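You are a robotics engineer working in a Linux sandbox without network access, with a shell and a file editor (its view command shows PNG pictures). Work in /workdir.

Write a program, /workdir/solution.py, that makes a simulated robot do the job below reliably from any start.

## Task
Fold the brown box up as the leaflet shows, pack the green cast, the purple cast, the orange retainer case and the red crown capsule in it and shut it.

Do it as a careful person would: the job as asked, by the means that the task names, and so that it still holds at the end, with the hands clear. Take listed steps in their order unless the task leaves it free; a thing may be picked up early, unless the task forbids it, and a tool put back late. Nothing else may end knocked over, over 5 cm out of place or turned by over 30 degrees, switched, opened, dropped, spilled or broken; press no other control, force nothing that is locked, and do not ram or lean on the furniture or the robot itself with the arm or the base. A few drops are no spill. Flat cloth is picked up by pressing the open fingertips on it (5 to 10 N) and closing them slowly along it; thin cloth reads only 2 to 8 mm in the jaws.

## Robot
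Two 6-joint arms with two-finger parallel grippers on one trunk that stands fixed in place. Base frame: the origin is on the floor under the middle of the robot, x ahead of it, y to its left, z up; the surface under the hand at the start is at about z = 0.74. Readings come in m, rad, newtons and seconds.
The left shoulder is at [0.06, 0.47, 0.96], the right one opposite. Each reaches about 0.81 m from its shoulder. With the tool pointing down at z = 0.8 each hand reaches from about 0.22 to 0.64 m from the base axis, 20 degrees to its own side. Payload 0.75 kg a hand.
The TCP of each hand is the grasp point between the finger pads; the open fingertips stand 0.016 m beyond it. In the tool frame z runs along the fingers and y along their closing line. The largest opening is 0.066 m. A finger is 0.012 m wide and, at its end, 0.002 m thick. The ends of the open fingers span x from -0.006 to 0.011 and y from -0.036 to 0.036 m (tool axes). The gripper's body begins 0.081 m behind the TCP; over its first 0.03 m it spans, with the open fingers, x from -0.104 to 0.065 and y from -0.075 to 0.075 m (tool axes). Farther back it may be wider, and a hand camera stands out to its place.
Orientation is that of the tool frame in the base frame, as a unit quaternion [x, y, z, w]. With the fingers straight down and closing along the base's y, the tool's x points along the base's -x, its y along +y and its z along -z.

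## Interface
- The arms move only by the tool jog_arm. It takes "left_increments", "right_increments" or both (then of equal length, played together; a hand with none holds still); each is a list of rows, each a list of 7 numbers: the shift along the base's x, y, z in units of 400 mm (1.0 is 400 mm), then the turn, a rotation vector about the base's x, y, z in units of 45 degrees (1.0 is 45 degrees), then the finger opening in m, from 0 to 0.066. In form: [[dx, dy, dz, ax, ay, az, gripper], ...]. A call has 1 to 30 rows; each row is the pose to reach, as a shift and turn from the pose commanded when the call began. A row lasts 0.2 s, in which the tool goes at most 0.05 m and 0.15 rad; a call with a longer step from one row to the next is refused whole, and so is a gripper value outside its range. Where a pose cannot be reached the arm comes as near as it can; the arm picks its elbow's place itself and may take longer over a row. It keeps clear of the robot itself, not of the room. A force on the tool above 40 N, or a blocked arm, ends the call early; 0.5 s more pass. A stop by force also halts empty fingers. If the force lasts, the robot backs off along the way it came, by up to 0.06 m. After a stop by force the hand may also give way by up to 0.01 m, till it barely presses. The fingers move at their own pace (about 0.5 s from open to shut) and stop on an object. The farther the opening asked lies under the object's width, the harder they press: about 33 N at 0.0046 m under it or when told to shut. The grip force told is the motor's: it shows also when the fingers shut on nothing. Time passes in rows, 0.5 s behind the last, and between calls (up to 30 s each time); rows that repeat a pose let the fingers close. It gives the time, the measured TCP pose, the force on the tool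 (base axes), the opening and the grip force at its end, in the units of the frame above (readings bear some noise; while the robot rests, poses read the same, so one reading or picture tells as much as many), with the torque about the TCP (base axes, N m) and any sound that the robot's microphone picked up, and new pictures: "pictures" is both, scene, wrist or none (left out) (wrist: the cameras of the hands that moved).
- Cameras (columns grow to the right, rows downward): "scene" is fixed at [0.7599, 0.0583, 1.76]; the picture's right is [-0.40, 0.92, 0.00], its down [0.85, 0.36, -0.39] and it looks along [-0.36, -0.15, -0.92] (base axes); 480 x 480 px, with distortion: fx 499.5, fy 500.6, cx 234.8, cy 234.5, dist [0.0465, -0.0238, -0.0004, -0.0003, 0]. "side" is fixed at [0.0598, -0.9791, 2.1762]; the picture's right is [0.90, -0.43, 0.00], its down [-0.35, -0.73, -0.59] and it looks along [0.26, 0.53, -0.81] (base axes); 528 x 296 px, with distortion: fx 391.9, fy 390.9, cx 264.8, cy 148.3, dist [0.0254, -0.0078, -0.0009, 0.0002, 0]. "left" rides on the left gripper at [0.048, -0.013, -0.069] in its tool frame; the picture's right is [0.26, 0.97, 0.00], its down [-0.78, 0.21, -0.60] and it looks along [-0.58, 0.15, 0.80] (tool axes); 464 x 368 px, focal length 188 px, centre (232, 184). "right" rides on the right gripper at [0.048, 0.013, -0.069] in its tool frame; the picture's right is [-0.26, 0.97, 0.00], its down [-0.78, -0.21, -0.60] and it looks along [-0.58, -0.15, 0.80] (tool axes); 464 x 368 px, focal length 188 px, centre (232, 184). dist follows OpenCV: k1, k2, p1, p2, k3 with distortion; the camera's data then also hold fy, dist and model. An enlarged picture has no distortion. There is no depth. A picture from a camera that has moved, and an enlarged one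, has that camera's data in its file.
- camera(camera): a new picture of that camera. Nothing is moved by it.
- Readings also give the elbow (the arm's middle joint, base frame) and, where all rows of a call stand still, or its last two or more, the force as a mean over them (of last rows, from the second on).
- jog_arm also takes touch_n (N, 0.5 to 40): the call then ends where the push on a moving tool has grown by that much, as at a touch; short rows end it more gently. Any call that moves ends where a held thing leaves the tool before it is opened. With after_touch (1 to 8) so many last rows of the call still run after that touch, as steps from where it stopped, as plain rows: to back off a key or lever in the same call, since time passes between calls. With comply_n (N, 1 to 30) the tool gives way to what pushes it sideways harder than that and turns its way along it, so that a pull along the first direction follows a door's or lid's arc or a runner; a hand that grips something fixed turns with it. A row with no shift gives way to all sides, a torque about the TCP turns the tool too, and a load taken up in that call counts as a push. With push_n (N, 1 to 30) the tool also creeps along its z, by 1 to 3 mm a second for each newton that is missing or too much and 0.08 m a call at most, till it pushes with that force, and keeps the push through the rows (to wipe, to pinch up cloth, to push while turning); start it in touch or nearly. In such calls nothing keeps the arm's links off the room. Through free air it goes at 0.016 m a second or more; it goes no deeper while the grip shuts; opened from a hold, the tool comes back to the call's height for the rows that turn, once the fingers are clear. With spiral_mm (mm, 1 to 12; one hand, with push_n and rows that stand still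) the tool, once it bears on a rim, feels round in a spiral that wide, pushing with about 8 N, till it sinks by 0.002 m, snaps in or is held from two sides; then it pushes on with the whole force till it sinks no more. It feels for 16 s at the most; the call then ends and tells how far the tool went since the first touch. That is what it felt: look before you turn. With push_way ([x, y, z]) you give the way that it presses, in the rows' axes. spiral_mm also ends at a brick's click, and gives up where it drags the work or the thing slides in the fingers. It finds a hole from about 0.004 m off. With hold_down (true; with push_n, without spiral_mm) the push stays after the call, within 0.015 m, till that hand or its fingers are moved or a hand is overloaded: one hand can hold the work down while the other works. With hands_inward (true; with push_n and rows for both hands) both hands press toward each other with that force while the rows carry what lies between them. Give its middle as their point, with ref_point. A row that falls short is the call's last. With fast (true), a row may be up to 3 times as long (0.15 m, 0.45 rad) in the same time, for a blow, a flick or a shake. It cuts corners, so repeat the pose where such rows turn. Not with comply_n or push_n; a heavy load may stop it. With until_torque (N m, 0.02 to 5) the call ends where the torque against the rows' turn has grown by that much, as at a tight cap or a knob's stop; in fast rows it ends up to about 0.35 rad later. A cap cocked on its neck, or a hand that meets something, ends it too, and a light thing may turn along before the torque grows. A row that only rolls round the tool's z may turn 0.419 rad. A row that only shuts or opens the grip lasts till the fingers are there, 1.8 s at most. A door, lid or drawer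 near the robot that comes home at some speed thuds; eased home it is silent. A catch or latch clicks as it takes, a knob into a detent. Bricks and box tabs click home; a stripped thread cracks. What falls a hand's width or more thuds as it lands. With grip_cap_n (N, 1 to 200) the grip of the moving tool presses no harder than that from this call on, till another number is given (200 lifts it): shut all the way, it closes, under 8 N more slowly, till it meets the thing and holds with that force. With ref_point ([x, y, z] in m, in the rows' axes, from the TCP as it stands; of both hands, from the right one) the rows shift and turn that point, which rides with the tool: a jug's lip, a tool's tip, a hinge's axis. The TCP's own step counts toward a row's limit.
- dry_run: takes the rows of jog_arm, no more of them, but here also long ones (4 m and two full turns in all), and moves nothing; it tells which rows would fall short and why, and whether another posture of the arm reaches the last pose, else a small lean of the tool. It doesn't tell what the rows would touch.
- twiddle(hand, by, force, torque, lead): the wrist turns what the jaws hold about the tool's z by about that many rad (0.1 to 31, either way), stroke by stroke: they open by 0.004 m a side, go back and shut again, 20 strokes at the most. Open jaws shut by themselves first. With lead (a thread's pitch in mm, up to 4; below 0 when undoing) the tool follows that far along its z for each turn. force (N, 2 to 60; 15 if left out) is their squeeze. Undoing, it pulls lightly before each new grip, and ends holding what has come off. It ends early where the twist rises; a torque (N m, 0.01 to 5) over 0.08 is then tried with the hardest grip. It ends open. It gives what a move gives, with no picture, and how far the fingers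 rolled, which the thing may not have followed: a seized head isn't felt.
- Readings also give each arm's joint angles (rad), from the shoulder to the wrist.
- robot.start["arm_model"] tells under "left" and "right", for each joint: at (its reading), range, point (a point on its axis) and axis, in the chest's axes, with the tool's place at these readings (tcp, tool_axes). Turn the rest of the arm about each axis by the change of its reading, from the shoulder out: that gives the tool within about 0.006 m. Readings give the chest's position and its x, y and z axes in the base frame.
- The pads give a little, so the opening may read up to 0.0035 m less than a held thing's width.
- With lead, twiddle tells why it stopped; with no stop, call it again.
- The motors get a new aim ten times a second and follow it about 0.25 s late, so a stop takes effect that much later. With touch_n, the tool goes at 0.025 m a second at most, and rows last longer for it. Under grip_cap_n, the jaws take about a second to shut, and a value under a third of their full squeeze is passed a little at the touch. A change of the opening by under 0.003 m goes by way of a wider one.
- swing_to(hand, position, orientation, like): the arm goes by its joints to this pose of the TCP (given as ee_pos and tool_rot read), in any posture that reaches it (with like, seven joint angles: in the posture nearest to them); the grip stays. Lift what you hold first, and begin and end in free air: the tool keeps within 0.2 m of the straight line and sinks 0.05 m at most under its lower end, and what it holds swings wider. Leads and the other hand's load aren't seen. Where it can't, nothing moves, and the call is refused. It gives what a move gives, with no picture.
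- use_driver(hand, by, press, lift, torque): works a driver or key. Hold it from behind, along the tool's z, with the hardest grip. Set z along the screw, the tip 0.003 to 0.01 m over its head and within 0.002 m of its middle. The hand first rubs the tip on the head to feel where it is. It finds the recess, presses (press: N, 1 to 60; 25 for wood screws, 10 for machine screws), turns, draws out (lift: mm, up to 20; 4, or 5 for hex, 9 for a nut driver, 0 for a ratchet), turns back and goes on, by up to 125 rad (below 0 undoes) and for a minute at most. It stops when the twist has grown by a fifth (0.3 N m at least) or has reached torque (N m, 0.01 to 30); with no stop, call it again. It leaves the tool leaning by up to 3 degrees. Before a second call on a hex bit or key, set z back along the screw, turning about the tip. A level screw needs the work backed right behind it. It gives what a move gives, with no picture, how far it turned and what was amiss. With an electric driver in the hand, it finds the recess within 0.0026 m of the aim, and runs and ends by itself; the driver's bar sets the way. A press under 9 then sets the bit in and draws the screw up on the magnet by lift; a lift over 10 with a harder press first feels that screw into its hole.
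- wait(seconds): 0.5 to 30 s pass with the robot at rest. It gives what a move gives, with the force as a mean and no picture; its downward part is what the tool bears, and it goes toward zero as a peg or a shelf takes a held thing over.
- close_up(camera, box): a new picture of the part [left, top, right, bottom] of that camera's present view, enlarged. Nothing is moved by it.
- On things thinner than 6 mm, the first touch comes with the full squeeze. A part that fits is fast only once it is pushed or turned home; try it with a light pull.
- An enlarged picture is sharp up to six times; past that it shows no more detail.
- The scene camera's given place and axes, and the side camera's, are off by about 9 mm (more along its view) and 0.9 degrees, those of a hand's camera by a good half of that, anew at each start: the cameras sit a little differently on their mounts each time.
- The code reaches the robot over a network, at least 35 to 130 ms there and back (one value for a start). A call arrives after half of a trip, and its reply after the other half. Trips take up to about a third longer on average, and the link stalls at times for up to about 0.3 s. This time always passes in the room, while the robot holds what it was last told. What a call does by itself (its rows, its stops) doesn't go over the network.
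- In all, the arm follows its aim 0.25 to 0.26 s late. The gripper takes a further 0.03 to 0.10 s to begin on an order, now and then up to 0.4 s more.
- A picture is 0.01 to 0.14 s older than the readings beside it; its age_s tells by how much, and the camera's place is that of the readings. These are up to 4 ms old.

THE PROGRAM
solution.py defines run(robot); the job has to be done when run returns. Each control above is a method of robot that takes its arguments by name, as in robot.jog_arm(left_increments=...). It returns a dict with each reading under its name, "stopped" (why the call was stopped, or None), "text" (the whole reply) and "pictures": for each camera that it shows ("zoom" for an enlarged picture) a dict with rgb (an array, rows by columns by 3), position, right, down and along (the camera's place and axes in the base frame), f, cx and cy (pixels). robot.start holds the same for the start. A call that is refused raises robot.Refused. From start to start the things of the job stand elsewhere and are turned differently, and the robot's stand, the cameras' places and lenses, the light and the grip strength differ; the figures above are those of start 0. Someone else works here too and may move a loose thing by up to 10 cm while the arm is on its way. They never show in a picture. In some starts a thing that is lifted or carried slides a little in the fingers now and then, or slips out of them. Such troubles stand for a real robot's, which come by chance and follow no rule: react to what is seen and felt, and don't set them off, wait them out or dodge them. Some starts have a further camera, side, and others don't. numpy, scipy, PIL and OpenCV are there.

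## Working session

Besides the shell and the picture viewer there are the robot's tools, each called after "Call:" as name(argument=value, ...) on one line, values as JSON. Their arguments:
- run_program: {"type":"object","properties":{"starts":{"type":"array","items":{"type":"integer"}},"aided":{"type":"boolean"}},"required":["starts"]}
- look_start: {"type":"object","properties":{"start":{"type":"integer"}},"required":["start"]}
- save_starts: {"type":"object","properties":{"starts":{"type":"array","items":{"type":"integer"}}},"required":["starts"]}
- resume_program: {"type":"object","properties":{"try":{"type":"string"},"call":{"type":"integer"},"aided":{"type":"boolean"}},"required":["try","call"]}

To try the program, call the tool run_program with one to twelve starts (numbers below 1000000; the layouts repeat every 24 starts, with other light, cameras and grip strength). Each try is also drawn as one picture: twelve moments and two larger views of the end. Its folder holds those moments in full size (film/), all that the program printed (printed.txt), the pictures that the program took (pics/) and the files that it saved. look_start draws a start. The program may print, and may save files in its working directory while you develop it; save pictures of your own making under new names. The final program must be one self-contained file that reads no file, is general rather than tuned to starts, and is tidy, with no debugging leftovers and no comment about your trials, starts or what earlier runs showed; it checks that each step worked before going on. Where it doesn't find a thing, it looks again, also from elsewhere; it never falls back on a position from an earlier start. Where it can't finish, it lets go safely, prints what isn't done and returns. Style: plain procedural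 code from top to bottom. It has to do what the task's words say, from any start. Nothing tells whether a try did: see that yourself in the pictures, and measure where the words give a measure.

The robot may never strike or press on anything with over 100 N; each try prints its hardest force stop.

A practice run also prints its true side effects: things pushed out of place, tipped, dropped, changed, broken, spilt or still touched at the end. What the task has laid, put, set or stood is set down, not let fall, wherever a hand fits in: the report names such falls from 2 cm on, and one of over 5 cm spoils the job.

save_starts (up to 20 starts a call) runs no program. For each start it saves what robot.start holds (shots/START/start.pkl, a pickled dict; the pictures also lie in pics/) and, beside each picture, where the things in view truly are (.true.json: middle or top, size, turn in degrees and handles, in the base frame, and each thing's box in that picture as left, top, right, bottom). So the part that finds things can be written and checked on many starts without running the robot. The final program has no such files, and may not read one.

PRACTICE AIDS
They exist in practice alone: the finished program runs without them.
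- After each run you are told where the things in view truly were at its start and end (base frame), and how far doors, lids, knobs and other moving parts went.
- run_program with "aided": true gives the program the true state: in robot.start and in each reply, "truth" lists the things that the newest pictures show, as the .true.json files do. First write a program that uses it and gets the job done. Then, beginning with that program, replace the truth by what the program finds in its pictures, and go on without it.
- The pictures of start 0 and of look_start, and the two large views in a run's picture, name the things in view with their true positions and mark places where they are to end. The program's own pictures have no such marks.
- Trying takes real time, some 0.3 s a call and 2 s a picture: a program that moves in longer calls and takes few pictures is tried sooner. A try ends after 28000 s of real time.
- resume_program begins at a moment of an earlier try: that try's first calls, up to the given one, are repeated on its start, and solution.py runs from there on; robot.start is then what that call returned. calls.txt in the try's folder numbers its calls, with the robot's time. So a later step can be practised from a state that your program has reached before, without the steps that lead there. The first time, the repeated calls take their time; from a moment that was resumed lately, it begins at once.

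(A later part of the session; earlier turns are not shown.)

```bash
cd /workdir && cat src/a_arm.py src/b_box.py
```

```text
"""Fold a flat mailer blank into a box, pack four dental items in it and shut it.

A model of the box's panels is fitted to the pictures; the same fit calibrates the arms and the cameras.
Each fold is made with one hand while the other holds the box, and is bent past its angle, as card springs back.
"""
import itertools

import cv2
import numpy as np
from scipy.optimize import least_squares
from scipy.spatial.transform import Rotation

HANDS = ("left", "right")
OPEN = 0.066
TABLE = 0.74
UP = np.array([0.0, 0.0, 1.0])

# What the program knows at present: the robot, its last reply, both arms and the box.
now = {}


class Trouble(Exception):
    """A step has not worked."""


def check(condition, complaint):
    if not condition:
        raise Trouble(complaint)


# ---------------------------------------------------------------- arm geometry
# A pose is (point, axes). The point of a hand is midway between the ends of its fingers.

SHOULDER = {"left": np.array([0.06, 0.47, 0.96]), "right": np.array([0.06, -0.47, 0.96])}
UPPER, CRANK, FORE, WRIST = np.hypot(0.06, 0.3), np.arctan2(0.06, 0.3), 0.3, 0.2
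TIP = np.array([0.003, 0.0, 0.016])
REACH = 0.597
STIFFNESS = np.array([170.0, 170.0, 250.0, 80.0, 80.0, 20.0])
FRICTION = np.array([0.003, 0.020, 0.008, 0.003, 0.004, 0.003])


def rx(degrees):
    c, s = np.cos(np.radians(degrees)), np.sin(np.radians(degrees))
    return np.array([[1, 0, 0], [0, c, -s], [0, s, c]])


def ry(degrees):
    c, s = np.cos(np.radians(degrees)), np.sin(np.radians(degrees))
    return np.array([[c, 0, s], [0, 1, 0], [-s, 0, c]])


def rz(degrees):
    c, s = np.cos(np.radians(degrees)), np.sin(np.radians(degrees))
    return np.array([[c, -s, 0], [s, c, 0], [0, 0, 1]])


def turn(vector):
    return Rotation.from_rotvec(vector).as_matrix()


def turn_between(first, second):
    return Rotation.from_matrix(second @ first.T).as_rotvec()


def aim(heading, tilt, roll):
    """Tool axes: pointing down, leant by tilt towards heading, closing line turned by roll."""
    return rz(heading) @ ry(-tilt) @ rz(roll - heading) @ np.diag([-1.0, 1.0, -1.0])


def forward(hand, q):
    """The pose at the angles of the six joints that are used: waist, shoulder, elbow and the wrist's three."""
    d = np.degrees(q)
    waist = rz(d[0])
    fore = waist @ ry(d[1] + d[2])
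    axes = fore @ rz(d[3]) @ ry(d[4]) @ rz(d[5])
    wrist = SHOULDER[hand] + UPPER * (waist @ ry(d[1]))[:, 2] + FORE * fore[:, 2]
    return wrist + axes @ (TIP + WRIST * UP), axes


def wrist_offset(hand, pose):
    """The way from the shoulder to the middle of the wrist."""
    return pose[0] - pose[1] @ (TIP + WRIST * UP) - SHOULDER[hand]


def inverse(hand, pose):
    """The joint angles for a pose."""
    w = wrist_offset(hand, pose)
    elbow = np.arccos(np.clip((w @ w - UPPER ** 2 - FORE ** 2) / (2 * UPPER * FORE), -1, 0.9995))
    waist = np.arctan2(w[1], w[0])
    lift = np.arctan2(np.hypot(w[0], w[1]), w[2])
    lift -= np.arctan2(FORE * np.sin(elbow), UPPER + FORE * np.cos(elbow))
    m = (rz(np.degrees(waist)) @ ry(np.degrees(lift + elbow))).T @ pose[1]
    return np.array([waist, lift, elbow, np.arctan2(m[1, 2], m[0, 2]),
                     np.arccos(np.clip(m[2, 2], -1, 1)), np.arctan2(m[2, 1], -m[2, 0])])


def reachable(hand, pose, margin=0.0):
    q = inverse(hand, pose)
    return (np.linalg.norm(wrist_offset(hand, pose)) < REACH - margin
            and q[1] < 1.39 and q[4] < 2.17 - 5 * margin and abs(q[5]) < 3.0)


def jacobian(hand, q):
    point = forward(hand, q)[0]
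    return np.stack([(forward(hand, q + 1e-5 * e)[0] - point) / 1e-5 for e in np.eye(6)], 1)


def sag(q):
    """How far each joint hangs beyond its command."""
    return np.array([0, 0.010 + 0.022 * np.sin(q[1]), 0.007, 0, 0, 0])


# ---------------------------------------------------------------- motion

def read_pose(hand):
    axes = Rotation.from_quat(now["reply"][hand + "_tool_rot"]).as_matrix()
    return np.array(now["reply"][hand + "_ee_pos"]) + axes @ TIP, axes


def read_joints(hand):
    return inverse(hand, read_pose(hand))


def where(hand):
    """The hand's pose with the calibrated joint offsets taken into account."""
    return forward(hand, read_joints(hand) + now[hand]["offset"])


def between(start, end, step=0.035, count=None):
    """Evenly spaced poses after start, up to and with end."""
    spin = turn_between(start[1], end[1])
    length = max(np.linalg.norm(end[0] - start[0]) / step, np.linalg.norm(spin) / min(0.11, 8 * step))
    count = count or max(1, int(np.ceil(length)))
    return [(start[0] + (end[0] - start[0]) * t, turn(spin * t) @ start[1])
            for t in np.arange(1, count + 1) / count]


def through(hand, poses, step=0.035):
    """Rows from where the hand is through the given poses."""
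    path, last = [], where(hand)
    for pose in poses:
        path += between(last, pose, step)
        last = pose
    return path


def commands(hand, path, force):
    """Poses to command so that the soft, sticky joints follow the path and exert the force."""
    wanted = np.array([read_joints(hand)] + [inverse(hand, pose) - now[hand]["offset"] for pose in path])
    way, anchor, result = np.zeros(6), wanted[0].copy(), []
    for i, q in enumerate(wanted[1:]):
        moved = np.abs(q - anchor) > 0.0015
        way[moved], anchor[moved] = np.sign(q - anchor)[moved], q[moved]
        torque = jacobian(hand, q).T @ force[i]
        sense = way if way.any() else np.sign(torque) * (np.abs(torque) > 0.5)
        result.append(forward(hand, q - sag(q) + FRICTION * sense + torque / STIFFNESS))
    return result


def send(orders, grips, **options):
    """Play commanded poses, in as many calls as they need; tells whether they ran to their end."""
    rows = {hand: [now[hand]["command"]] for hand in orders}
    widths = {hand: [] for hand in orders}
    for i in range(max(map(len, orders.values()))):
        goals = {hand: poses[min(i, len(poses) - 1)] for hand, poses in orders.items()}
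        count = 1 + int(max(max(np.linalg.norm(goal[0] - rows[hand][-1][0]) / 0.046,
                                np.linalg.norm(turn_between(rows[hand][-1][1], goal[1])) / 0.14)
                            for hand, goal in goals.items()))
        for hand, goal in goals.items():
            rows[hand] += between(rows[hand][-1], goal, count=count)
            widths[hand] += [grips[hand][min(i, len(grips[hand]) - 1)]] * count
    for first in range(0, max(map(len, widths.values())), 30):
        arguments = {}
        for hand in orders:
            origin, axes = now[hand]["command"]
            part = list(zip(rows[hand][first + 1:first + 31], widths[hand][first:]))
            arguments[hand + "_increments"] = [
                np.r_[(p - r @ TIP - origin + axes @ TIP) / 0.4,
                      turn_between(axes, r) / (np.pi / 4), width].tolist() for (p, r), width in part]
            now[hand]["command"], now[hand]["grip"] = part[-1]
        now["reply"] = now["robot"].jog_arm(**arguments, **options)
        stopped = now["reply"]["stopped"] or ""
        if stopped or "out of reach" in now["reply"]["text"]:
            for hand in HANDS if "force" in stopped else orders:
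                q = read_joints(hand)
                share = 1 if "force" in stopped else 0.4
                now[hand].update(command=forward(hand, q - share * sag(q)), sure=False)
            return False
    return True


def follow(paths, grips=None, forces=None, rest=0, **options):
    """Move one hand or both along paths of poses; tells whether they came through."""
    orders, widths = {}, {}
    for hand, path in paths.items():
        check(all(reachable(hand, pose, -0.004) for pose in path), "a pose is out of the %s hand's reach" % hand)
        force = np.broadcast_to((forces or {}).get(hand, np.zeros(3)), (len(path), 3))
        orders[hand] = commands(hand, path, force)
        orders[hand] += orders[hand][-1:] * rest
        widths[hand] = np.atleast_1d((grips or {}).get(hand, now[hand]["grip"])).tolist()
    if send(orders, widths, **options):
        return True
    # A stop takes the load off both hands, so the one that holds the box has to press again.
    stopped = now["reply"]["stopped"] or ""
    for hand in HANDS:
        if now[hand]["press"]:
            ease(hand, -now[hand]["press"] * (0.75 if hand in stopped else 1) * UP)
    return False


def move(hand, poses, step=0.035, width=None, force=None, **options):
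    """Move one hand in straight lines through the poses."""
    return follow({hand: through(hand, poses, step)}, None if width is None else {hand: width},
                  None if force is None else {hand: force}, **options)


def ease(hand, force):
    """Stay in place with just this force, so that the joints' friction holds the hand."""
    q = read_joints(hand)
    order = forward(hand, q - sag(q) + jacobian(hand, q).T @ force / STIFFNESS)
    send({hand: [order] * 2}, {hand: [now[hand]["grip"]]})


def grip(hand, width, cap=200):
    """Open or shut the fingers where the hand is; gives the opening that they come to."""
    send({hand: [now[hand]["command"]] * 2}, {hand: [width]}, grip_cap_n=cap)
    return opening(hand)


def opening(hand):
    return now["reply"][hand + "_gripper_width"]


def pause(seconds):
    now["reply"] = now["robot"].wait(seconds=seconds)


def swing(hand, pose):
    """Go by the joints to a pose in free air; this also makes the commanded pose known."""
    q = inverse(hand, pose)
    like = np.r_[q[0], q[1] - CRANK, 0, q[2] + CRANK, q[3:]]
    like[[0, 4, 6]] *= 1 if hand == "right" else -1
    now["reply"] = now["robot"].swing_to(
        hand=hand, position=(pose[0] - pose[1] @ TIP).tolist(),
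        orientation=Rotation.from_matrix(pose[1]).as_quat().tolist(), like=like.tolist())
    now[hand].update(command=pose, sure=True)


def park_pose(hand):
    side = 1 if hand == "left" else -1
    return np.array([0.27, 0.42 * side, 0.98]), aim(0, 0, 0)


def begin(robot):
    """Note the state of the robot at the start."""
    now.update(robot=robot, reply=robot.start, angles={}, box=np.array([0.4, 0.0, 0.0]),
               scene={"picture": dict(robot.start["pictures"]["scene"], camera="scene")})
    for hand in HANDS:
        point, axes = read_pose(hand)
        lens, lens_axes = given_pose(robot.start["pictures"][hand])
        now[hand] = {"command": (point, axes), "sure": False, "grip": min(opening(hand), OPEN), "press": 0,
                     "lens": (axes.T @ (lens - point), axes.T @ lens_axes)}
    forget_calibration()


def forget_calibration():
    for camera in HANDS + ("scene",):
        now[camera].update(offset=np.zeros(6), mount=np.zeros(6))

# ---------------------------------------------------------------- the box
# Box axes: x across the base, y from the front wall to the lid, z up from the table.
# The near side is at -x and the far side at +x. Angles are 0 when flat and 90 when shut.

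CARD = 0.003
PANELS = {}
SIDES = {-1: "near", 1: "far"}


def add_panel(name, parent, pivot, axis, corners):
    """A convex piece of card; pivot and corners are millimetres on the flat blank."""
    corners = cv2.convexHull(np.array(corners, "f4"))[:, 0].astype(float) / 1000
    points, tangents, normals, limits = [], [], [-UP, UP], [0, CARD]
    for a, b in zip(corners, np.roll(corners, -1, 0)):
        length = np.linalg.norm(b - a)
        along = (b - a) / length
        normals.append([along[1], -along[0], 0])
        limits.append(along[1] * a[0] - along[0] * a[1])
        for s in np.arange(0.003, length - 0.002, 0.004) if length > 0.009 else []:
            points += [[*(a + along * s), 0], [*(a + along * s), CARD]]
            tangents += [[*along, 0]] * 2
    PANELS[name] = {"parent": parent, "pivot": np.r_[np.array(pivot) / 1000, CARD / 2], "axis": np.r_[axis, 0],
                    "corners": corners, "points": np.reshape(points, (-1, 3)),
                    "tangents": np.reshape(tangents, (-1, 3)), "normals": np.array(normals), "limits": np.array(limits)}


def both(corners):
    """The corners with their mirror images."""
    return corners + [(-x, y) for x, y in corners]


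add_panel("base", None, (0, 0), (1, 0), both([(91.5, 81.6), (91.5, -81.6)]))
add_panel("front wall", "base", (0, -81.6), (-1, 0), both([(93, -81.6), (93, -126.5)]))
add_panel("wall top", "front wall", (0, -126.5), (-1, 0), both([(89.2, -126.5), (89.2, -133.3)]))
add_panel("inner wall", "wall top", (0, -133.3), (-1, 0), both([(89.2, -133.3), (86, -177)]))
add_panel("back wall", "base", (0, 81.6), (1, 0), both([(92, 81.6), (92, 126.5)]))
add_panel("lid", "back wall", (0, 126.5), (1, 0), both([(87.8, 126.5), (87.8, 281)]))
add_panel("flap", "lid", (0, 280.3), (1, 0), both([(82.8, 280.3), (70.9, 318.2)]))
for sign, word in SIDES.items():
    for title, holder, hinge, way, shape in (
            ("side", "base", (91.5, 0), (0, -sign), [(91.5, 79.4), (136.7, 79.4), (136.7, -79.4), (91.5, -79.4)]),
            ("front ear", word + " side", (0, -78.2), (-1, 0),
             [(94.7, -78.2), (135, -78.2), (135, -117.5), (124.9, -137.4), (94.7, -137.4)]),
            ("back ear", word + " side", (0, 78.2), (1, 0),
             [(94.8, 78.2), (135, 78.2), (135, 111.2), (124.9, 131), (94.8, 131)]),
            ("wing", "lid", (86.7, 0), (0, -sign),
             [(86.7, 133), (94.8, 135.4), (102.1, 139.7), (110, 148.3), (117, 159.4), (124.4, 173.8),
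              (124.4, 260), (86.7, 275)]),
            ("tab", "inner wall", (0, -177), (-1, 0), [(32.8, -177), (34.6, -180), (66.3, -180), (67.9, -177)])):
        add_panel(word + " " + title, holder, (sign * hinge[0], hinge[1]), way, [(sign * x, y) for x, y in shape])


def box_pose(place=None):
    x, y, yaw = now["box"] if place is None else place
    return np.array([x, y, TABLE]), rz(np.degrees(yaw))


def at(x, y, z):
    """A point given in box axes, in the base frame."""
    origin, axes = box_pose()
    return origin + axes @ np.array([x, y, z])


def panel_poses(place=None, angles=None):
    """For each panel, the pose that carries its points on the flat blank to where they are."""
    angles = {**now["angles"], **(angles or {})}
    poses = {None: box_pose(place)}
    for name, panel in PANELS.items():
        origin, axes = poses[panel["parent"]]
        bent = axes @ turn(np.radians(angles.get(name, 0)) * panel["axis"])
        poses[name] = origin + (axes - bent) @ panel["pivot"], bent
    del poses[None]
    return poses


def cast_rays(poses, eye, targets):
    """How far along its way to each target a ray meets the box (1 is at the target), and on which face."""
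    nearest, faces = np.full(len(targets), np.inf), np.full(len(targets), -1)
    for i, (name, (origin, axes)) in enumerate(poses.items()):
        normals = PANELS[name]["normals"] @ axes.T
        speed = (targets - eye) @ normals.T
        share = (PANELS[name]["limits"] - normals @ (eye - origin)) / np.where(speed == 0, 1e-12, speed)
        entries = np.where(speed < 0, share, 0)
        enter, leave = entries.max(1), np.where(speed >= 0, share, np.inf).min(1)
        hit = (enter < leave) & (enter < nearest)
        nearest[hit], faces[hit] = enter[hit], 16 * i + entries.argmax(1)[hit]
    return nearest, faces


def edge_points(poses, key="points"):
    """Samples along all edges of all panels, or the edges' directions there."""
    return np.vstack([PANELS[name][key] @ axes.T + origin * (key == "points")
                      for name, (origin, axes) in poses.items()])
```

```bash
cd /workdir && cat src/c_see.py src/c_things.py
```

```text
# ---------------------------------------------------------------- pictures

# The two corners of the open fingers that a hand's camera sees best, in the tool's axes.
FINGER_CORNERS = np.array([[0.006, -0.033, -0.0015], [0.006, 0.033, -0.0015]])


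def given_pose(picture):
    axes = np.stack([picture["right"], picture["down"], picture["along"]], 1)
    return np.array(picture["position"], float), Rotation.from_matrix(axes).as_matrix()


def take(camera, box=None):
    """A new picture, with what is needed to tell where it was taken from."""
    robot = now["robot"]
    reply = robot.close_up(camera=camera, box=box) if box else robot.camera(camera=camera)
    picture = dict(reply["pictures"]["zoom" if box else camera], camera=camera)
    picture["smooth"] = cv2.GaussianBlur(picture["rgb"].astype("f4"), (0, 0), 0.7)
    if camera in HANDS:
        lens, lens_axes = given_pose(picture)
        nominal = now[camera]["lens"]
        axes = lens_axes @ nominal[1].T
        picture["joints"] = inverse(camera, (lens - axes @ nominal[0], axes))
    return picture


def camera_pose(picture, offset=None, mount=None):
    """Where the camera truly was, by the calibration."""
    camera = picture["camera"]
    mount = now[camera]["mount"] if mount is None else mount
    if camera not in HANDS:
        point, axes = given_pose(picture)
        return point + mount[:3], turn(mount[3:]) @ axes
    offset = now[camera]["offset"] if offset is None else offset
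    point, axes = forward(camera, picture["joints"] + offset)
    lens, lens_axes = now[camera]["lens"]
    return point + axes @ (lens + mount[:3]), axes @ turn(mount[3:]) @ lens_axes


def project(picture, pose, points):
    """Pixels and depths of points."""
    d = (np.atleast_2d(points) - pose[0]) @ pose[1]
    x, y = (d[:, :2] / np.maximum(d[:, 2:], 1e-3)).T
    if picture.get("dist") is not None:
        k = picture["dist"]
        r = np.minimum(x * x + y * y, 1.0)
        gain = 1 + k[0] * r + k[1] * r * r + k[4] * r ** 3
        x, y = (x * gain + 2 * k[2] * x * y + k[3] * (r + 2 * x * x),
                y * gain + 2 * k[3] * x * y + k[2] * (r + 2 * y * y))
    pixels = np.c_[picture["cx"] + picture["f"] * x, picture["cy"] + picture.get("fy", picture["f"]) * y]
    return pixels, d[:, 2]


def colours_at(picture, pixels):
    pixels = np.clip(pixels, -1e4, 1e4).astype("f4")
    return cv2.remap(picture["smooth"], pixels[..., 0], pixels[..., 1], cv2.INTER_LINEAR)


def from_above(picture, xs, ys, z):
    """The picture as a map of the level z; rows run along x and columns along y."""
    x, y = np.meshgrid(xs, ys, indexing="ij")
    pixels, depth = project(picture, camera_pose(picture), np.c_[x.ravel(), y.ravel(), np.full(x.size, z)])
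    pixels[depth < 0.02] = -10
    return colours_at(picture, pixels.reshape(*x.shape, 2))


def redness(colours):
    return np.log((colours[..., 0] + 4) / (colours[..., 2] + 4))


def outline(picture, pose, poses):
    """The edge samples that stand against the background in a picture: numbers, pixels, outward ways."""
    points, tangents = edge_points(poses), edge_points(poses, "tangents")
    height, width = picture["rgb"].shape[:2]
    pixels, depth = project(picture, pose, points)
    numbers = np.nonzero((depth > 0.03) & (pixels > 4).all(1) & (pixels < [width - 5, height - 5]).all(1))[0]
    points, tangents, pixels = points[numbers], tangents[numbers], pixels[numbers]
    aside = np.cross(points - pose[0], tangents)
    aside *= (depth[numbers] / picture["f"] / (np.linalg.norm(aside, axis=1) + 1e-9))[:, None]
    free = [cast_rays(poses, pose[0], points + shift * aside)[1] < 0 for shift in (0.02, -0.02, 5, -5)]
    good = (free[0] & free[2] & ~free[1]) | (free[1] & free[3] & ~free[0])
    along = project(picture, pose, points + 1e-3 * tangents)[0] - pixels
    across = np.c_[-along[:, 1], along[:, 0]] / (np.linalg.norm(along, axis=1, keepdims=True) + 1e-12)
    across *= np.sign(((project(picture, pose, points + aside)[0] - pixels) * across).sum(1) * (free[0] - 0.5))[:, None]
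    return numbers[good], pixels[good], across[good]


def find_edges(picture, pose, poses, reach):
    """Look across the expected outline, reach pixels either way, for the step from card to table."""
    numbers, pixels, across = outline(picture, pose, poses)
    if not len(numbers):
        return numbers, pixels, across
    steps, k = np.arange(-reach - 4, reach + 4.01, 0.5), 8
    line, along = pixels[:, None] + across[:, None] * steps[:, None], across[:, None, ::-1] * [1, -1]
    profile = sum(colours_at(picture, line + shift * along) for shift in (-1, 0, 1)) / 3
    red, blue, bright = redness(profile), profile[..., 2], profile[..., 0]
    valid = (bright[:, :-2 * k] > 45) & (bright[:, 2 * k:] > 70) & (red[:, :-2 * k] - red[:, 2 * k:] > 0.12)
    rise = blue[:, k + 1:1 - k] - blue[:, k - 1:-k - 1]
    best = np.where(valid, rise, 0).argmax(1)
    rows = np.arange(len(best))
    good = valid[rows, best] & (rise[rows, best] > 4) & (best > 0) & (best < rise.shape[1] - 1)
    best = np.clip(best, 1, rise.shape[1] - 2)
    a, b, c = (rise[rows, best + i] for i in (-1, 0, 1))
    shift = steps[k:-k][best] + 0.5 * np.clip(0.5 * (a - c) / (a - 2 * b + c - 1e-6), -1, 1)
    return numbers[good], (pixels + across * shift[:, None])[good], across[good]


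def edge_errors(picture, pose, points, edges):
    """How many pixels the model's edge samples lie outside the edges that were found."""
    numbers, pixels, across = edges
    return ((project(picture, pose, points[numbers])[0] - pixels) * across).sum(1)


def match_box(picture, guess, span):
    """Search the table for the box's outline, turned by up to span degrees from a guess; gives match and place."""
    cell, eye = 0.004, camera_pose(picture)[0]
    xs, ys = np.arange(-0.05, 0.9, cell), np.arange(-0.6, 0.65, cell)
    colours = from_above(picture, xs, ys, TABLE)
    bright = colours[..., 0] > 0.3 * np.percentile(colours[..., 0], 97)
    table = np.median(redness(colours)[colours[..., 2] > np.percentile(colours[..., 2], 93)])
    brown = (np.clip((redness(colours) - table - 0.15) / 0.15, 0, 1) * bright).astype("f4")
    best, half = (-1, None), 90
    for yaw in guess[2] + np.radians(np.arange(-span, span + 1, 3.0)):
        shadow = np.zeros((2 * half + 1, 2 * half + 1), "f4")
        for name, (origin, axes) in panel_poses((*guess[:2], yaw)).items():
            corners = PANELS[name]["corners"] @ axes[:, :2].T + origin
            corners += (corners - eye) * (corners[:, 2:] - TABLE) / (eye[2] - corners[:, 2:])
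            corners = (corners[:, :2] - guess[:2]) / cell + half
            cv2.fillPoly(shadow, [np.round(corners[:, ::-1] * 16).astype("i4")], 1, shift=4)
        weights = 2 * shadow - cv2.dilate(shadow, np.ones((11, 11)))
        score = cv2.filter2D(brown, -1, weights / shadow.sum(), borderType=cv2.BORDER_CONSTANT)
        i, j = np.unravel_index(score.argmax(), score.shape)
        if score[i, j] > best[0]:
            best = (score[i, j], np.array([xs[i], ys[j], yaw]))
    return best


def fingertip_views(hand, plain):
    """An enlarged picture of each fingertip."""
    expected = project(plain, now[hand]["lens"], FINGER_CORNERS)[0]
    return [take(hand, [int(u - 44), int(v - 36), int(u + 44), int(v + 36)]) for u, v in expected]


def find_fingertips(hand, plain, views):
    """Pixels of the fingertip corners; the fingers are what is dark in all the views."""
    found = []
    for pictures, inward in zip(zip(*views), (1, -1)):
        red = np.max([picture["smooth"][..., 0] for picture in pictures], 0)
        dark = red < 0.5 * (np.percentile(red, 8) + np.percentile(red, 80))
        _, labels, stats, _ = cv2.connectedComponentsWithStats(dark.astype("u1"))
        rows, columns = np.nonzero(labels == 1 + stats[1:, cv2.CC_STAT_AREA].argmax())
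        i = np.argmax(inward * (0.8 if (inward > 0) == (hand == "left") else 0.25) * columns - rows)
        ray = np.array([columns[i] - pictures[0]["cx"], rows[i] - pictures[0]["cy"]]) / pictures[0]["f"]
        found.append(ray * plain["f"] + [plain["cx"], plain["cy"]])
    return plain, np.array(found)


def calibrate(pictures, tips, reaches):
    """Fit the blank's place, the joints' offsets and the cameras' mounts to pictures of the flat blank."""
    cameras = sorted({picture["camera"] for picture in pictures})
    leeway = np.concatenate([[0.05, 0.05, 0.1]] + [
        [0.02, 0.012, 0.012, 0.05, 0.03, 0.03] + [0.004] * 3 + [0.007] * 3 if camera in HANDS
        else [1e-4] * 6 + [0.008] * 3 + [0.012] * 3 for camera in cameras])
    x = np.concatenate([now["box"]] + [np.r_[now[c]["offset"], now[c]["mount"]] for c in cameras])
    usual = np.r_[now["box"], np.zeros(len(x) - 3)]

    def pose_of(picture, x):
        part = x[3 + 12 * cameras.index(picture["camera"]):]
        return camera_pose(picture, part[:6], part[6:12])

    def errors(x, edges):
        points = edge_points(panel_poses(x[:3]))
        result = [edge_errors(picture, pose_of(picture, x), points, found) for picture, found in zip(pictures, edges)]
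        for hand, (picture, pixels) in tips.items():
            mount, (lens, lens_axes) = x[9 + 12 * cameras.index(hand):], now[hand]["lens"]
            seen = project(picture, (lens + mount[:3], turn(mount[3:6]) @ lens_axes), FINGER_CORNERS)[0]
            result += [(seen - pixels).ravel() / 2] * 40
        return np.concatenate(result + [(x - usual) / leeway * 0.3] * 20)

    for reach in reaches:
        edges = [find_edges(picture, pose_of(picture, x), panel_poses(x[:3]), reach) for picture in pictures]
        fit = least_squares(errors, x, loss="cauchy", f_scale=reach / 4, x_scale=leeway, args=(edges,), max_nfev=12)
        x = fit.x
    now["box"] = x[:3].copy()
    for i, camera in enumerate(cameras):
        now[camera]["offset"], now[camera]["mount"] = x[3 + 12 * i:9 + 12 * i], x[9 + 12 * i:15 + 12 * i]
    counts = [len(found[0]) for found in edges]
    return [(np.abs(part) < 1.2).sum() for part in np.split(fit.fun, np.cumsum(counts))[:-1]]


def track(pictures, loose=(), reaches=(14, 8, 4, 3)):
    """Fit the box's place and the angles of the loose panels to pictures; gives the edge samples that agree."""
    cameras = [camera_pose(picture) for picture in pictures]
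    x = usual = np.r_[now["box"], [now["angles"].get(name, 0) for name in loose]]
    leeway = np.array([0.01, 0.01, 0.05] + [15] * len(loose))

    def errors(x, edges):
        points = edge_points(panel_poses(x[:3], dict(zip(loose, x[3:]))))
        return np.concatenate([edge_errors(picture, pose, points, found)
                               for picture, pose, found in zip(pictures, cameras, edges)] + [(x - usual) / leeway])

    for reach in reaches:
        poses = panel_poses(x[:3], dict(zip(loose, x[3:])))
        edges = [find_edges(picture, pose, poses, reach) for picture, pose in zip(pictures, cameras)]
        fit = least_squares(errors, x, loss="cauchy", f_scale=reach / 3, x_scale=leeway, args=(edges,), max_nfev=10)
        x = fit.x
    now["box"] = x[:3].copy()
    now["angles"].update(zip(loose, x[3:]))
    owners = np.concatenate([[name] * len(panel["points"]) for name, panel in PANELS.items()])
    owners = owners[np.concatenate([found[0] for found in edges])][np.abs(fit.fun[:-len(x)]) < 1.5]
    return {name: int((owners == name).sum()) for name in PANELS}


def find_angles(pictures, candidates):
    """Try sets of hinge angles and keep the one whose outline agrees best with the pictures."""
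    scores = np.zeros(len(candidates))
    for picture in pictures:
        pose = camera_pose(picture)
        for i, angles in enumerate(candidates):
            poses = panel_poses(angles=angles)
            edges = find_edges(picture, pose, poses, 4)
            scores[i] += np.exp(-(edge_errors(picture, pose, edge_points(poses), edges) / 3) ** 2).sum()
    now["angles"].update(candidates[scores.argmax()])


def find_angle(pictures, name, candidates):
    """The best of these angles for one hinge."""
    find_angles(pictures, [{name: float(angle)} for angle in candidates])
    return now["angles"][name]


def close_view(middle, radius):
    """An enlarged picture of a place from the scene camera."""
    plain = now["scene"]["picture"]
    pixels, depth = project(plain, camera_pose(plain), middle)
    size = plain["rgb"].shape[1::-1]
    half = int(min(radius * plain["f"] / depth[0], min(size) / 2))
    u, v = np.clip(pixels[0], half, np.array(size) - half).astype(int)
    return take("scene", [int(u - half), int(v - half), int(u + half), int(v + half)])


def overview():
    """An enlarged picture of the whole box from the scene camera."""
    return close_view(at(0, 0.07, 0), 0.27)


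# ---------------------------------------------------------------- the things to pack
# A thing's x axis is the line along which the fingers close on it. A shape is a set of
# points, each with the way it has to face to be seen (zero if any way will do).

FLOOR = TABLE + 0.004


def shape(*layers):
    """Points from half outlines in millimetres, each given with its heights."""
    points = [(x, y * side, z) for half, heights in layers for x, y in half for z in heights for side in (-1, 1)]
    return np.array(points) / 1000, np.zeros((len(points), 3))


CAST = [(27.5, 20.5), (17.5, 31), (-10, 27), (-24, 14), (-27.5, 0)], (0, 11.5)
ARCH = [(24, 24), (19, 27), (8, 26), (-6, 20), (-16, 12), (-22, 3)]
CASE = [(24, 25), (21, 28), (2, 27.5), (-9, 24.5), (-18, 17), (-23, 8), (-25, 0)], (1, 25)
LABEL = shape(([(19.7, 19.7), (-19.7, 19.7)], (22,)))
WALL = shape(([(20, 19)], (0, 21)))[0]
WALLS = (np.vstack([WALL @ rz(a).T for a in range(0, 360, 90)]),
         np.repeat([rz(a)[:, 0] for a in range(0, 360, 90)], len(WALL), 0))

# The colours and shapes by which each thing is known.
THINGS = {"green cast": {"green": shape(CAST, (ARCH, (24,)))},
          "purple cast": {"purple": shape(CAST)},
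          "orange retainer case": {"orange": shape(CASE), "glossy orange": shape(CASE)},
          "red crown capsule": {"white": LABEL, "shaded white": LABEL, "red": WALLS}}


def whites(picture):
    """The table's colour; where that is overexposed, also the colour of its shaded parts."""
    pixels = picture["smooth"].reshape(-1, 3)
    white = np.median(pixels[pixels.min(1) >= np.percentile(pixels.min(1), 88)], 0)
    if white.max() < 248:
        return [white]
    pixels = pixels[pixels.max(1) < 248]
    return [white, np.median(pixels[pixels.min(1) >= np.percentile(pixels.min(1), 96)], 0)]


def colour_mask(picture, colour, white):
    """The pixels of one colour, judged against a white."""
    levels = np.log((picture["smooth"] + 4) / (white + 4))
    red, blue, bright = levels[..., 0] - levels[..., 1], levels[..., 2] - levels[..., 1], levels.max(2)
    pale = (red > -0.05) & (red < 0.13) & (np.abs(blue - 0.03) < 0.13)
    masks = {"green": (red + blue < -0.16) & (red < -0.07) & (blue < 0.02) & (red > -0.33) & (bright > -1.7),
             "purple": (blue + 0.6 * red > 0.22) & (red > -0.1) & (blue > 0.12 + 0.35 * red) & (bright > -1.9),
             "orange": ((red - blue > 0.8) | (red > 0.36)) & (blue < -0.2) & (bright > -1.3),
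             "glossy orange": (((red - blue > 0.7) | (red > 0.33) | (bright > -0.08))
                               & (red > 0.17) & (blue < -0.2) & (bright > -1.5)),
             "red": (red > 0.4) & (blue > -0.12),
             "white": pale & (bright > -0.25),
             "shaded white": pale & (bright > -0.55)}
    return cv2.morphologyEx(masks[colour].astype("u1"), cv2.MORPH_OPEN, np.ones((3, 3)))


def fit_shape(picture, pixels, points, normals):
    """The place (x, y, yaw) at which a shape best fills a patch of pixels, and the misfit in metres."""
    pose = camera_pose(picture)
    ways = np.array([rz(a)[:2, 0] for a in range(0, 360, 12)]).T
    extent = (pixels @ ways).max(0) + 0.5
    ray = pose[1] @ np.r_[(pixels.mean(0) - [picture["cx"], picture["cy"]]) / picture["f"], 1]
    depth = (FLOOR + 0.015 - pose[0][2]) / min(ray[2], -0.01)
    middle = (pose[0] + depth * ray)[:2]
    if np.abs(middle - [0.42, -0.1]).max() > 0.38:
        return None, np.inf

    def errors(place):
        axes = rz(np.degrees(place[2]))
        moved = points @ axes.T + [place[0], place[1], FLOOR]
        facing = ((pose[0] - moved) * (normals @ axes.T)).sum(1)
        seen = project(picture, pose, moved[facing >= min(0, facing.max())])[0]
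        return ((seen @ ways).max(0) - extent) * depth / picture["f"] * 1000

    starts = [np.r_[middle, yaw] for yaw in np.radians(np.arange(0, 360, 30))]
    if min(np.abs(errors(x)).mean() for x in starts) > 20:
        return None, np.inf
    fit = min((least_squares(errors, x, loss="soft_l1", x_scale=[0.001, 0.001, 0.04], max_nfev=12) for x in starts),
              key=lambda fit: fit.cost)
    return fit.x, np.abs(fit.fun).mean() / 1000


def find_thing(name, picture):
    """The best place for a thing in a picture, and the misfit."""
    best = None, np.inf
    tooth = int(0.01 * picture["f"] / (camera_pose(picture)[0][2] - FLOOR))
    for white, (colour, (points, normals)) in itertools.product(whites(picture), THINGS[name].items()):
        mask = colour_mask(picture, colour, white)
        joined = cv2.dilate(mask, np.ones((tooth, tooth))) if colour == "purple" else mask
        _, labels, stats, _ = cv2.connectedComponentsWithStats(joined)
        for label in 1 + np.argsort(-stats[1:, cv2.CC_STAT_AREA])[:6]:
            patch = (labels == label).astype("u1")
            rim = cv2.findContours(patch, cv2.RETR_EXTERNAL, cv2.CHAIN_APPROX_SIMPLE)[0][0]
            least = max(25, (0.4 if colour == "red" else 0.75) * cv2.contourArea(cv2.convexHull(rim)))
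            if least < cv2.contourArea(rim) < mask.size / 6:
                hull = cv2.convexHull(cv2.findNonZero(mask * patch))[:, 0].astype(float)
                best = min(best, fit_shape(picture, hull, points, normals), key=lambda found: found[1])
        if best[1] < 0.001:
            break
    return best
```

```bash
cd /workdir && cat src/d_hands.py src/e_find.py
```

```text
# ---------------------------------------------------------------- what the hands do
# Points and tool axes given to these functions are in box axes; poses are in the base frame.

def placed(point, axes):
    return at(*point), box_pose()[1] @ axes


def in_box(point):
    origin, axes = box_pose()
    return axes.T @ (point - origin)


def raised(pose, height):
    return pose[0] + height * UP, pose[1]


def backed(pose, distance):
    """The pose, drawn back along the fingers."""
    return pose[0] - distance * pose[1][:, 2], pose[1]


def within_reach(hand, pose):
    """The pose, drawn towards the shoulder if it lies too far."""
    w = wrist_offset(hand, pose)
    return pose[0] - w * max(0, 1 - (REACH - 0.015) / np.linalg.norm(w)), pose[1]


def lean_for(hand, point):
    """Tool axes that lean away from the shoulder as far as the point needs."""
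    reach = at(*point) - SHOULDER[hand]
    heading = np.degrees(np.arctan2(reach[1], reach[0]))
    tilt = np.degrees(np.arcsin(np.clip((np.hypot(*reach[:2]) - 0.56) / 0.216, 0.3, 0.7)))
    return box_pose()[1].T @ aim(heading, tilt, heading)


def travel(hand, pose, width, height=0.09):
    """Go up to a safe height, across, and down to the pose."""
    start, end = (within_reach(hand, raised(p, max(0, TABLE + height - p[0][2]))) for p in (where(hand), pose))
    if not now[hand]["sure"]:
        move(hand, [start], 0.025)
        swing(hand, read_pose(hand))
    first, across = through(hand, [start], 0.025), between(start, end)
    if not all(reachable(hand, row) for row in across):
        # The wrist has to go the long way round.
        halfway = within_reach(hand, ((start[0] + end[0]) / 2, park_pose(hand)[1]))
        across = between(start, halfway) + between(halfway, end)
    path = first + across + between(end, pose, 0.025)
    follow({hand: path}, {hand: [now[hand]["grip"]] * len(first) + [width]})


def press(hand, point, axes, force):
    """Hold the card down with the shut fingers."""
    pose = placed(np.add(point, [0, 0, 0.006 * np.sqrt(1 - axes[2, 2] ** 2)]), axes)
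    travel(hand, raised(pose, 0.01), 0.0)
    move(hand, [pose], 0.004)
    now[hand]["press"] = force
    follow({hand: [where(hand)] * 4}, forces={hand: np.outer([0.4, 0.7, 1, 1], -force * UP)}, rest=1)


def release(hand):
    """Take the load off a hand before opening and lifting it, so that the box stays where it is."""
    pose, force, now[hand]["press"] = where(hand), now[hand]["press"], 0
    pinching = now[hand]["grip"] == 0 and opening(hand) > 0.0008
    rows = between(pose, within_reach(hand, backed(pose, 0.05) if pinching else raised(pose, 0.03)), 0.012)
    path = [pose] * (6 if pinching else 3) + rows
    widths = [now[hand]["grip"]] * 3 + [min(OPEN, opening(hand) + 0.025) if pinching else now[hand]["grip"]]
    follow({hand: path}, {hand: widths}, {hand: np.outer(np.r_[0.6, 0.3, np.zeros(len(path) - 2)], -force * UP)})


def park(hand):
    """Let go, and take the hand out of the way over the top of the box."""
    if now[hand]["press"] or (now[hand]["grip"] == 0 and opening(hand) > 0.0008):
        release(hand)
    if np.linalg.norm(where(hand)[0] - park_pose(hand)[0]) > 0.03 or not now[hand]["sure"]:
        points = edge_points(panel_poses())
        passed = points[:, 1] < where(hand)[0][1] + 0.03 if hand == "right" else points[:, 1] > where(hand)[0][1] - 0.1
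        travel(hand, park_pose(hand), OPEN, points[passed, 2].max(initial=TABLE + 0.04) + 0.05 - TABLE)


def drag(goal, contacts):
    """Drag the box to a new place with the hands pressing on it."""
    for hand, point in contacts.items():
        press(hand, point, lean_for(hand, point), 11)
    start = now["box"].copy()
    held = {hand: (in_box(where(hand)[0]), where(hand)[1]) for hand in contacts}
    count = 2 + int(np.abs((goal - start) * [1, 1, 0.15]).max() / 0.008)
    poses = [box_pose(start + (goal - start) * t) for t in np.arange(1, count + 1) / count]
    paths = {hand: [(origin + turned @ point, axes) for origin, turned in poses]
             for hand, (point, axes) in held.items()}
    for pull in (5, 7, 9, 11):
        forces = {}
        for hand, path in paths.items():
            ways = np.diff([where(hand)[0]] + [point for point, _ in path], axis=0) * [1, 1, 0]
            forces[hand] = pull * ways / (np.linalg.norm(ways, axis=1, keepdims=True) + 1e-4) - 11 * UP
        follow(paths, forces=forces)
        paths = {hand: between(where(hand), path[-1], 0.005) for hand, path in paths.items()
                 if np.linalg.norm((where(hand)[0] - path[-1][0])[:2]) > 0.004}
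        if not paths:
            break
    now["box"] = goal.copy()
    for hand in contacts:
        ease(hand, -8 * UP)
        now[hand]["press"] = 8
    for hand in contacts:
        release(hand)


def fingertip(hand, way):
    """Where the inner corner of the finger on the tool's +y (way 1) or -y (way -1) side is."""
    point, axes = where(hand)
    return in_box(point + axes[:, 1] * way * opening(hand) / 2)


def finger_at(point, axes, way, width):
    """The pose that puts that fingertip at the point."""
    return placed(point - axes[:, 1] * way * width / 2, axes)


def polar(point, hinge):
    """Angle and radius of a point about a hinge: a point on it, the way at 0 degrees and the way at 90."""
    out, up = (point - hinge[0]) @ hinge[1], (point - hinge[0]) @ hinge[2]
    return (np.degrees(np.arctan2(up, out)) + 60) % 360 - 60, np.hypot(out, up)


def on_arc(hinge, angle, radius):
    """The point at this angle and radius about a hinge."""
    return hinge[0] + radius * (np.cos(np.radians(angle)) * hinge[1] + np.sin(np.radians(angle)) * hinge[2])


def catch_edge(hand, hinge, radius, axes):
    """Set the outer finger on the table beside an edge and slide it against the edge, or under it."""
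    edge, outward = on_arc(hinge, 0, radius), hinge[1]
    travel(hand, finger_at(edge + 0.009 * outward + 0.016 * UP, axes, -1, OPEN), OPEN)
    move(hand, [finger_at(edge + 0.008 * outward, axes, -1, OPEN)], 0.004, force=-3 * UP)
    start = fingertip(hand, -1)
    end = start - outward * ((start - edge) @ outward + 0.001)
    move(hand, [finger_at(end, axes, -1, OPEN)], 0.003, force=-10 * box_pose()[1] @ outward - 7 * UP, rest=1)
    return polar(fingertip(hand, -1), hinge)


def sweep(hand, hinge, stages):
    """Lead the outer fingertip round a hinge; gives its angle and radius.

    A stage is the angle, the radius, the tool's axes, and the forces towards the hinge and round it.
    """
    path, forces, way = [], [], np.sign(stages[0][2][:, 1] @ hinge[1])
    for (a0, r0, axes0, *f0), (a1, r1, axes1, *f1) in zip(stages, stages[1:]):
        spin, length = turn_between(axes0, axes1), np.hypot(np.radians(a1 - a0) * r1, r1 - r0)
        count = 1 + int(max(length / (0.004 + r1 / 60), np.linalg.norm(spin) / 0.06))
        for t in np.arange(1, count + 1) / count:
            angle, (inward, onward) = a0 + (a1 - a0) * t, np.add(f0, np.subtract(f1, f0) * t)
            path.append(finger_at(on_arc(hinge, angle, r0 + (r1 - r0) * t), turn(spin * t) @ axes0, way, opening(hand)))
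            forces.append(box_pose()[1] @ (on_arc(hinge, angle + 90, onward) - on_arc(hinge, angle, inward)))
    follow({hand: path}, forces={hand: np.array(forces)})
    return polar(fingertip(hand, way), hinge)


def bend(hand, hinge, stages):
    """Sweep, push on until the last angle is reached, and stay there so that the crease sets."""
    goal, radius, axes, inward, onward = stages[-1]
    angle = sweep(hand, hinge, stages)[0]
    for _ in range(3):
        if angle > goal - 2.5:
            break
        onward += min(2.5, 0.7 + 0.2 * (goal - angle))
        angle = sweep(hand, hinge, [(angle, radius, axes, inward, onward), (goal, radius, axes, inward, onward)])[0]
    ease(hand, box_pose()[1] @ (on_arc(hinge, angle + 90, 0.75 * onward) - hinge[0]))
    pause(14)


def lead(hand, stages):
    """Lead the inner fingertip along straight lines; a stage is its place, the tool's axes, opening and force."""
    path, widths, forces = [], [], []
    for first, second in zip(stages, stages[1:]):
        rows = between(first[:2], second[:2], 0.005)
        for t, (point, axes) in zip(np.arange(1, len(rows) + 1) / len(rows), rows):
            widths.append(first[2] + (second[2] - first[2]) * t)
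            path.append(finger_at(point, axes, 1, widths[-1]))
            forces.append(box_pose()[1] @ (first[3] + (second[3] - first[3]) * t))
    return follow({hand: path}, {hand: widths}, {hand: np.array(forces)})


def pinch(hand, pose, width, height=0.09):
    """Come along a panel from beyond its edge and shut the fingers on it."""
    travel(hand, backed(pose, 0.048), width, height)
    move(hand, [pose], 0.012)
    follow({hand: [pose] * 3}, {hand: 0.0}, grip_cap_n=200)
    check_pinch(hand)


def check_pinch(hand):
    check(0.0008 < opening(hand) < 0.014, "the %s hand has no hold of the card" % hand)


def on_panel(name, point, along, angles=None):
    """The pose of a hand that pinches a panel, from its point and its fingers' way on the flat blank."""
    origin, axes = panel_poses(angles=angles)[name]
    along = along / np.linalg.norm(along)
    return origin + axes @ np.r_[point, CARD / 2], axes @ np.stack([np.cross(-UP, along), -UP, along], 1)


def spread(stages, count):
    """Rows of values that run evenly through the stages."""
    stages = np.array(stages, float)
    steps = np.linspace(0, len(stages) - 1, count * (len(stages) - 1) + 1)[1:]
    return np.stack([np.interp(steps, np.arange(len(stages)), column) for column in stages.T], 1)


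# ---------------------------------------------------------------- finding and placing the box

# Views of the flat blank for the right hand: place over the base, heading, tilt, roll.
VIEWS = [((0.0, -0.03, 0.21), 50, 12, 60), ((0.0, -0.06, 0.13), 90, 30, 90), ((0.03, -0.09, 0.10), 130, 25, 100),
         ((-0.05, -0.05, 0.12), 10, 35, 60), ((-0.03, -0.08, 0.12), 50, 10, -10), ((0.0, -0.05, 0.14), 80, 35, 155)]
X, Y = np.eye(3)[:2]


def wide_views():
    """Pictures of the table: from the scene camera first, then from each hand."""
    yield take("scene")
    for hand, side in (("right", 1), ("left", -1)):
        travel(hand, (np.array([0.38, -0.3 * side, 1.08]), aim(0, 0, 90 * side)), OPEN)
        picture = take(hand)
        park(hand)
        yield picture


def find_box(span=45):
    """Park the hands and search the table for the box; gives the picture that shows it."""
    for hand in HANDS:
        park(hand)
    for picture in wide_views():
        score, place = match_box(picture, now["box"], span)
        if score > 0.6:
            if (np.abs(place - now["box"]) > [0.008, 0.008, 0.06]).any():
                now["box"] = place
            return picture
    raise Trouble("the box is not to be seen")


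def find_table_edge(picture):
    """How far ahead the table begins: the first place behind which all is bright."""
    xs = np.arange(0.14, 0.38, 0.002)
    red = from_above(picture, xs, np.arange(-0.15, 0.3, 0.01), TABLE)[..., 0]
    dark = red < 0.5 * np.percentile(red[-20:], 75)
    dark = cv2.morphologyEx(dark.astype("u1"), cv2.MORPH_OPEN, np.ones((3, 1)))
    edges = xs[::-1][dark[::-1].argmax(0)]
    edges = edges[edges < 0.35]
    return np.percentile(edges, 85) if len(edges) > 5 else 0.3


def survey():
    """Find the blank and calibrate both arms and all cameras on its outline."""
    forget_calibration()
    for hand in HANDS:
        swing(hand, park_pose(hand))
    plain, tips = find_box(180), {}
    pictures = [overview()]
    for hand, side in (("right", 1), ("left", -1)):
        views = []
        for (x, y, z), heading, tilt, roll in VIEWS:
            point = at(0, 0.0 if side > 0 else 0.06, 0) + [x, y * side, z]
            pose = within_reach(hand, (point, aim(heading * side, tilt, roll * side)))
            if reachable(hand, pose):
                move(hand, [pose], width=OPEN, rest=1)
                pictures.append(take(hand))
                if len(views) < 3:
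                    views.append(fingertip_views(hand, pictures[-1]))
        tips[hand] = find_fingertips(hand, pictures[-1], views)
        move(hand, [park_pose(hand)])
    pictures.append(overview())
    agreeing = calibrate(pictures, tips, (30, 24, 14, 8, 5, 4))
    check(min(agreeing) > 40 and 0.7 < agreeing[-1] / agreeing[0] < 1.4, "the pictures of the blank do not agree")
    check(all(np.abs(now[hand]["mount"][3:]).max() < 0.035 for hand in HANDS), "the fingertips are not seen rightly")
    now["edge"] = find_table_edge(plain)


def look():
    """Find the box afresh, with the hands out of the way."""
    picture = find_box()
    track([overview() if picture["camera"] == "scene" else picture], (), (18, 10, 5, 3))


def inspect(back=0.0):
    """A picture of the box from the right hand, from in front and above."""
    pose = within_reach("right", placed((0, back - 0.16, 0.16), aim(90, 0, 90)))
    travel("right", pose, OPEN, 0.16)
    pause(0.5)
    return take("right")


def refine():
    """Make sure that the box which a hand holds is where it was thought to be, and note its small shift."""
    before = now["box"].copy()
    agreeing = sum(track([overview()], (), (10, 5, 3)).values())
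    if agreeing < 40 or (np.abs(now["box"] - before) > [0.012, 0.012, 0.08]).any():
        now["box"] = before
        check(sum(track([take("left"), take("right")], (), (5, 3)).values()) > 40, "the box is not where it was")


def confirm():
    """Make sure that the box has not been moved; for a tiny shift, the look without a hand in the way counts."""
    before = now["box"].copy()
    refine()
    if (np.abs(now["box"] - before) < [0.005, 0.005, 0.03]).all():
        now["box"] = before


def hold(hand, point, axes, force):
    """Press on the box at this point, unless the hand already does."""
    slack = now["reply"][hand + "_force"][2] < 5
    if now[hand]["press"] and (slack or np.linalg.norm(where(hand)[0] - at(*point)) > 0.02):
        release(hand)
    if not now[hand]["press"]:
        press(hand, point, axes, force)
        refine()


def place_blank(x, y, yaw, leeway=1):
    """Drag the blank to where both hands reach what comes next."""
    goal, tolerance = np.array([x, y, np.radians(yaw)]), leeway * np.array([0.008, 0.01, 0.07])
    front = 0.0 if now["angles"].get("front wall") else -0.11
    for attempt in range(4):
        if (np.abs(goal - now["box"]) < tolerance * (1 + 0.15 * attempt)).all():
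            return
        for hand in HANDS:
            park(hand)
        beyond = np.clip((goal - now["box"]) * (0.12 + 0.2 * attempt), -1.5 * tolerance, 1.5 * tolerance)
        drag(goal + beyond, {"right": (0, front, CARD), "left": (0, 0.19, CARD)})
        look()
    check((np.abs(goal - now["box"]) < 2 * tolerance).all(), "the blank does not slide to its place")


def hold_front_wall(x=0.0):
    """Pinch the front wall with the right hand, this far from its middle, and press the box down."""
    pose = placed((x, -0.0782, 0.016), ry(220 * x) @ aim(90, 0, 0))
    if now["right"]["press"] and np.linalg.norm(where("right")[0] - pose[0]) > 0.02:
        release("right")
    if not now["right"]["press"]:
        pinch("right", pose, 0.035)
        move("right", [pose], force=-14 * UP)
        now["right"]["press"] = 14
        refine()


def tip_box(angles, force):
    """Tip the box about its front edge with the hand that holds the front wall."""
    poses = [placed(rx(max(0, angle - 6)) @ [0, 0.0048, 0.016] - 0.083 * Y, aim(90, angle, 0)) for angle in angles]
    move("right", poses, 0.008, force=-force * UP)
    now["right"]["press"] = force


def place_box():
    """Tow the box by its front wall to where the hands reach its back, its lid and all of its inside."""
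    goal, axes = np.array([max(0.385, now["edge"] + 0.075), -0.025, np.radians(-3)]), aim(90, 0, 0)
    for _ in range(2):
        if (np.abs(goal - now["box"]) < [0.012, 0.012, 0.052]).all():
            return
        for hand in HANDS:
            park(hand)
        pinch("right", placed((0, -0.0782, 0.016), axes), 0.035)
        point, now["box"] = in_box(where("right")[0]), goal.copy()
        move("right", [raised(where("right"), 0.003), raised(placed(point, axes), 0.003), placed(point, axes)], 0.008)
        look()
    check((np.abs(goal - now["box"]) < [0.02, 0.02, 0.09]).all(), "the box does not slide to its place")
```

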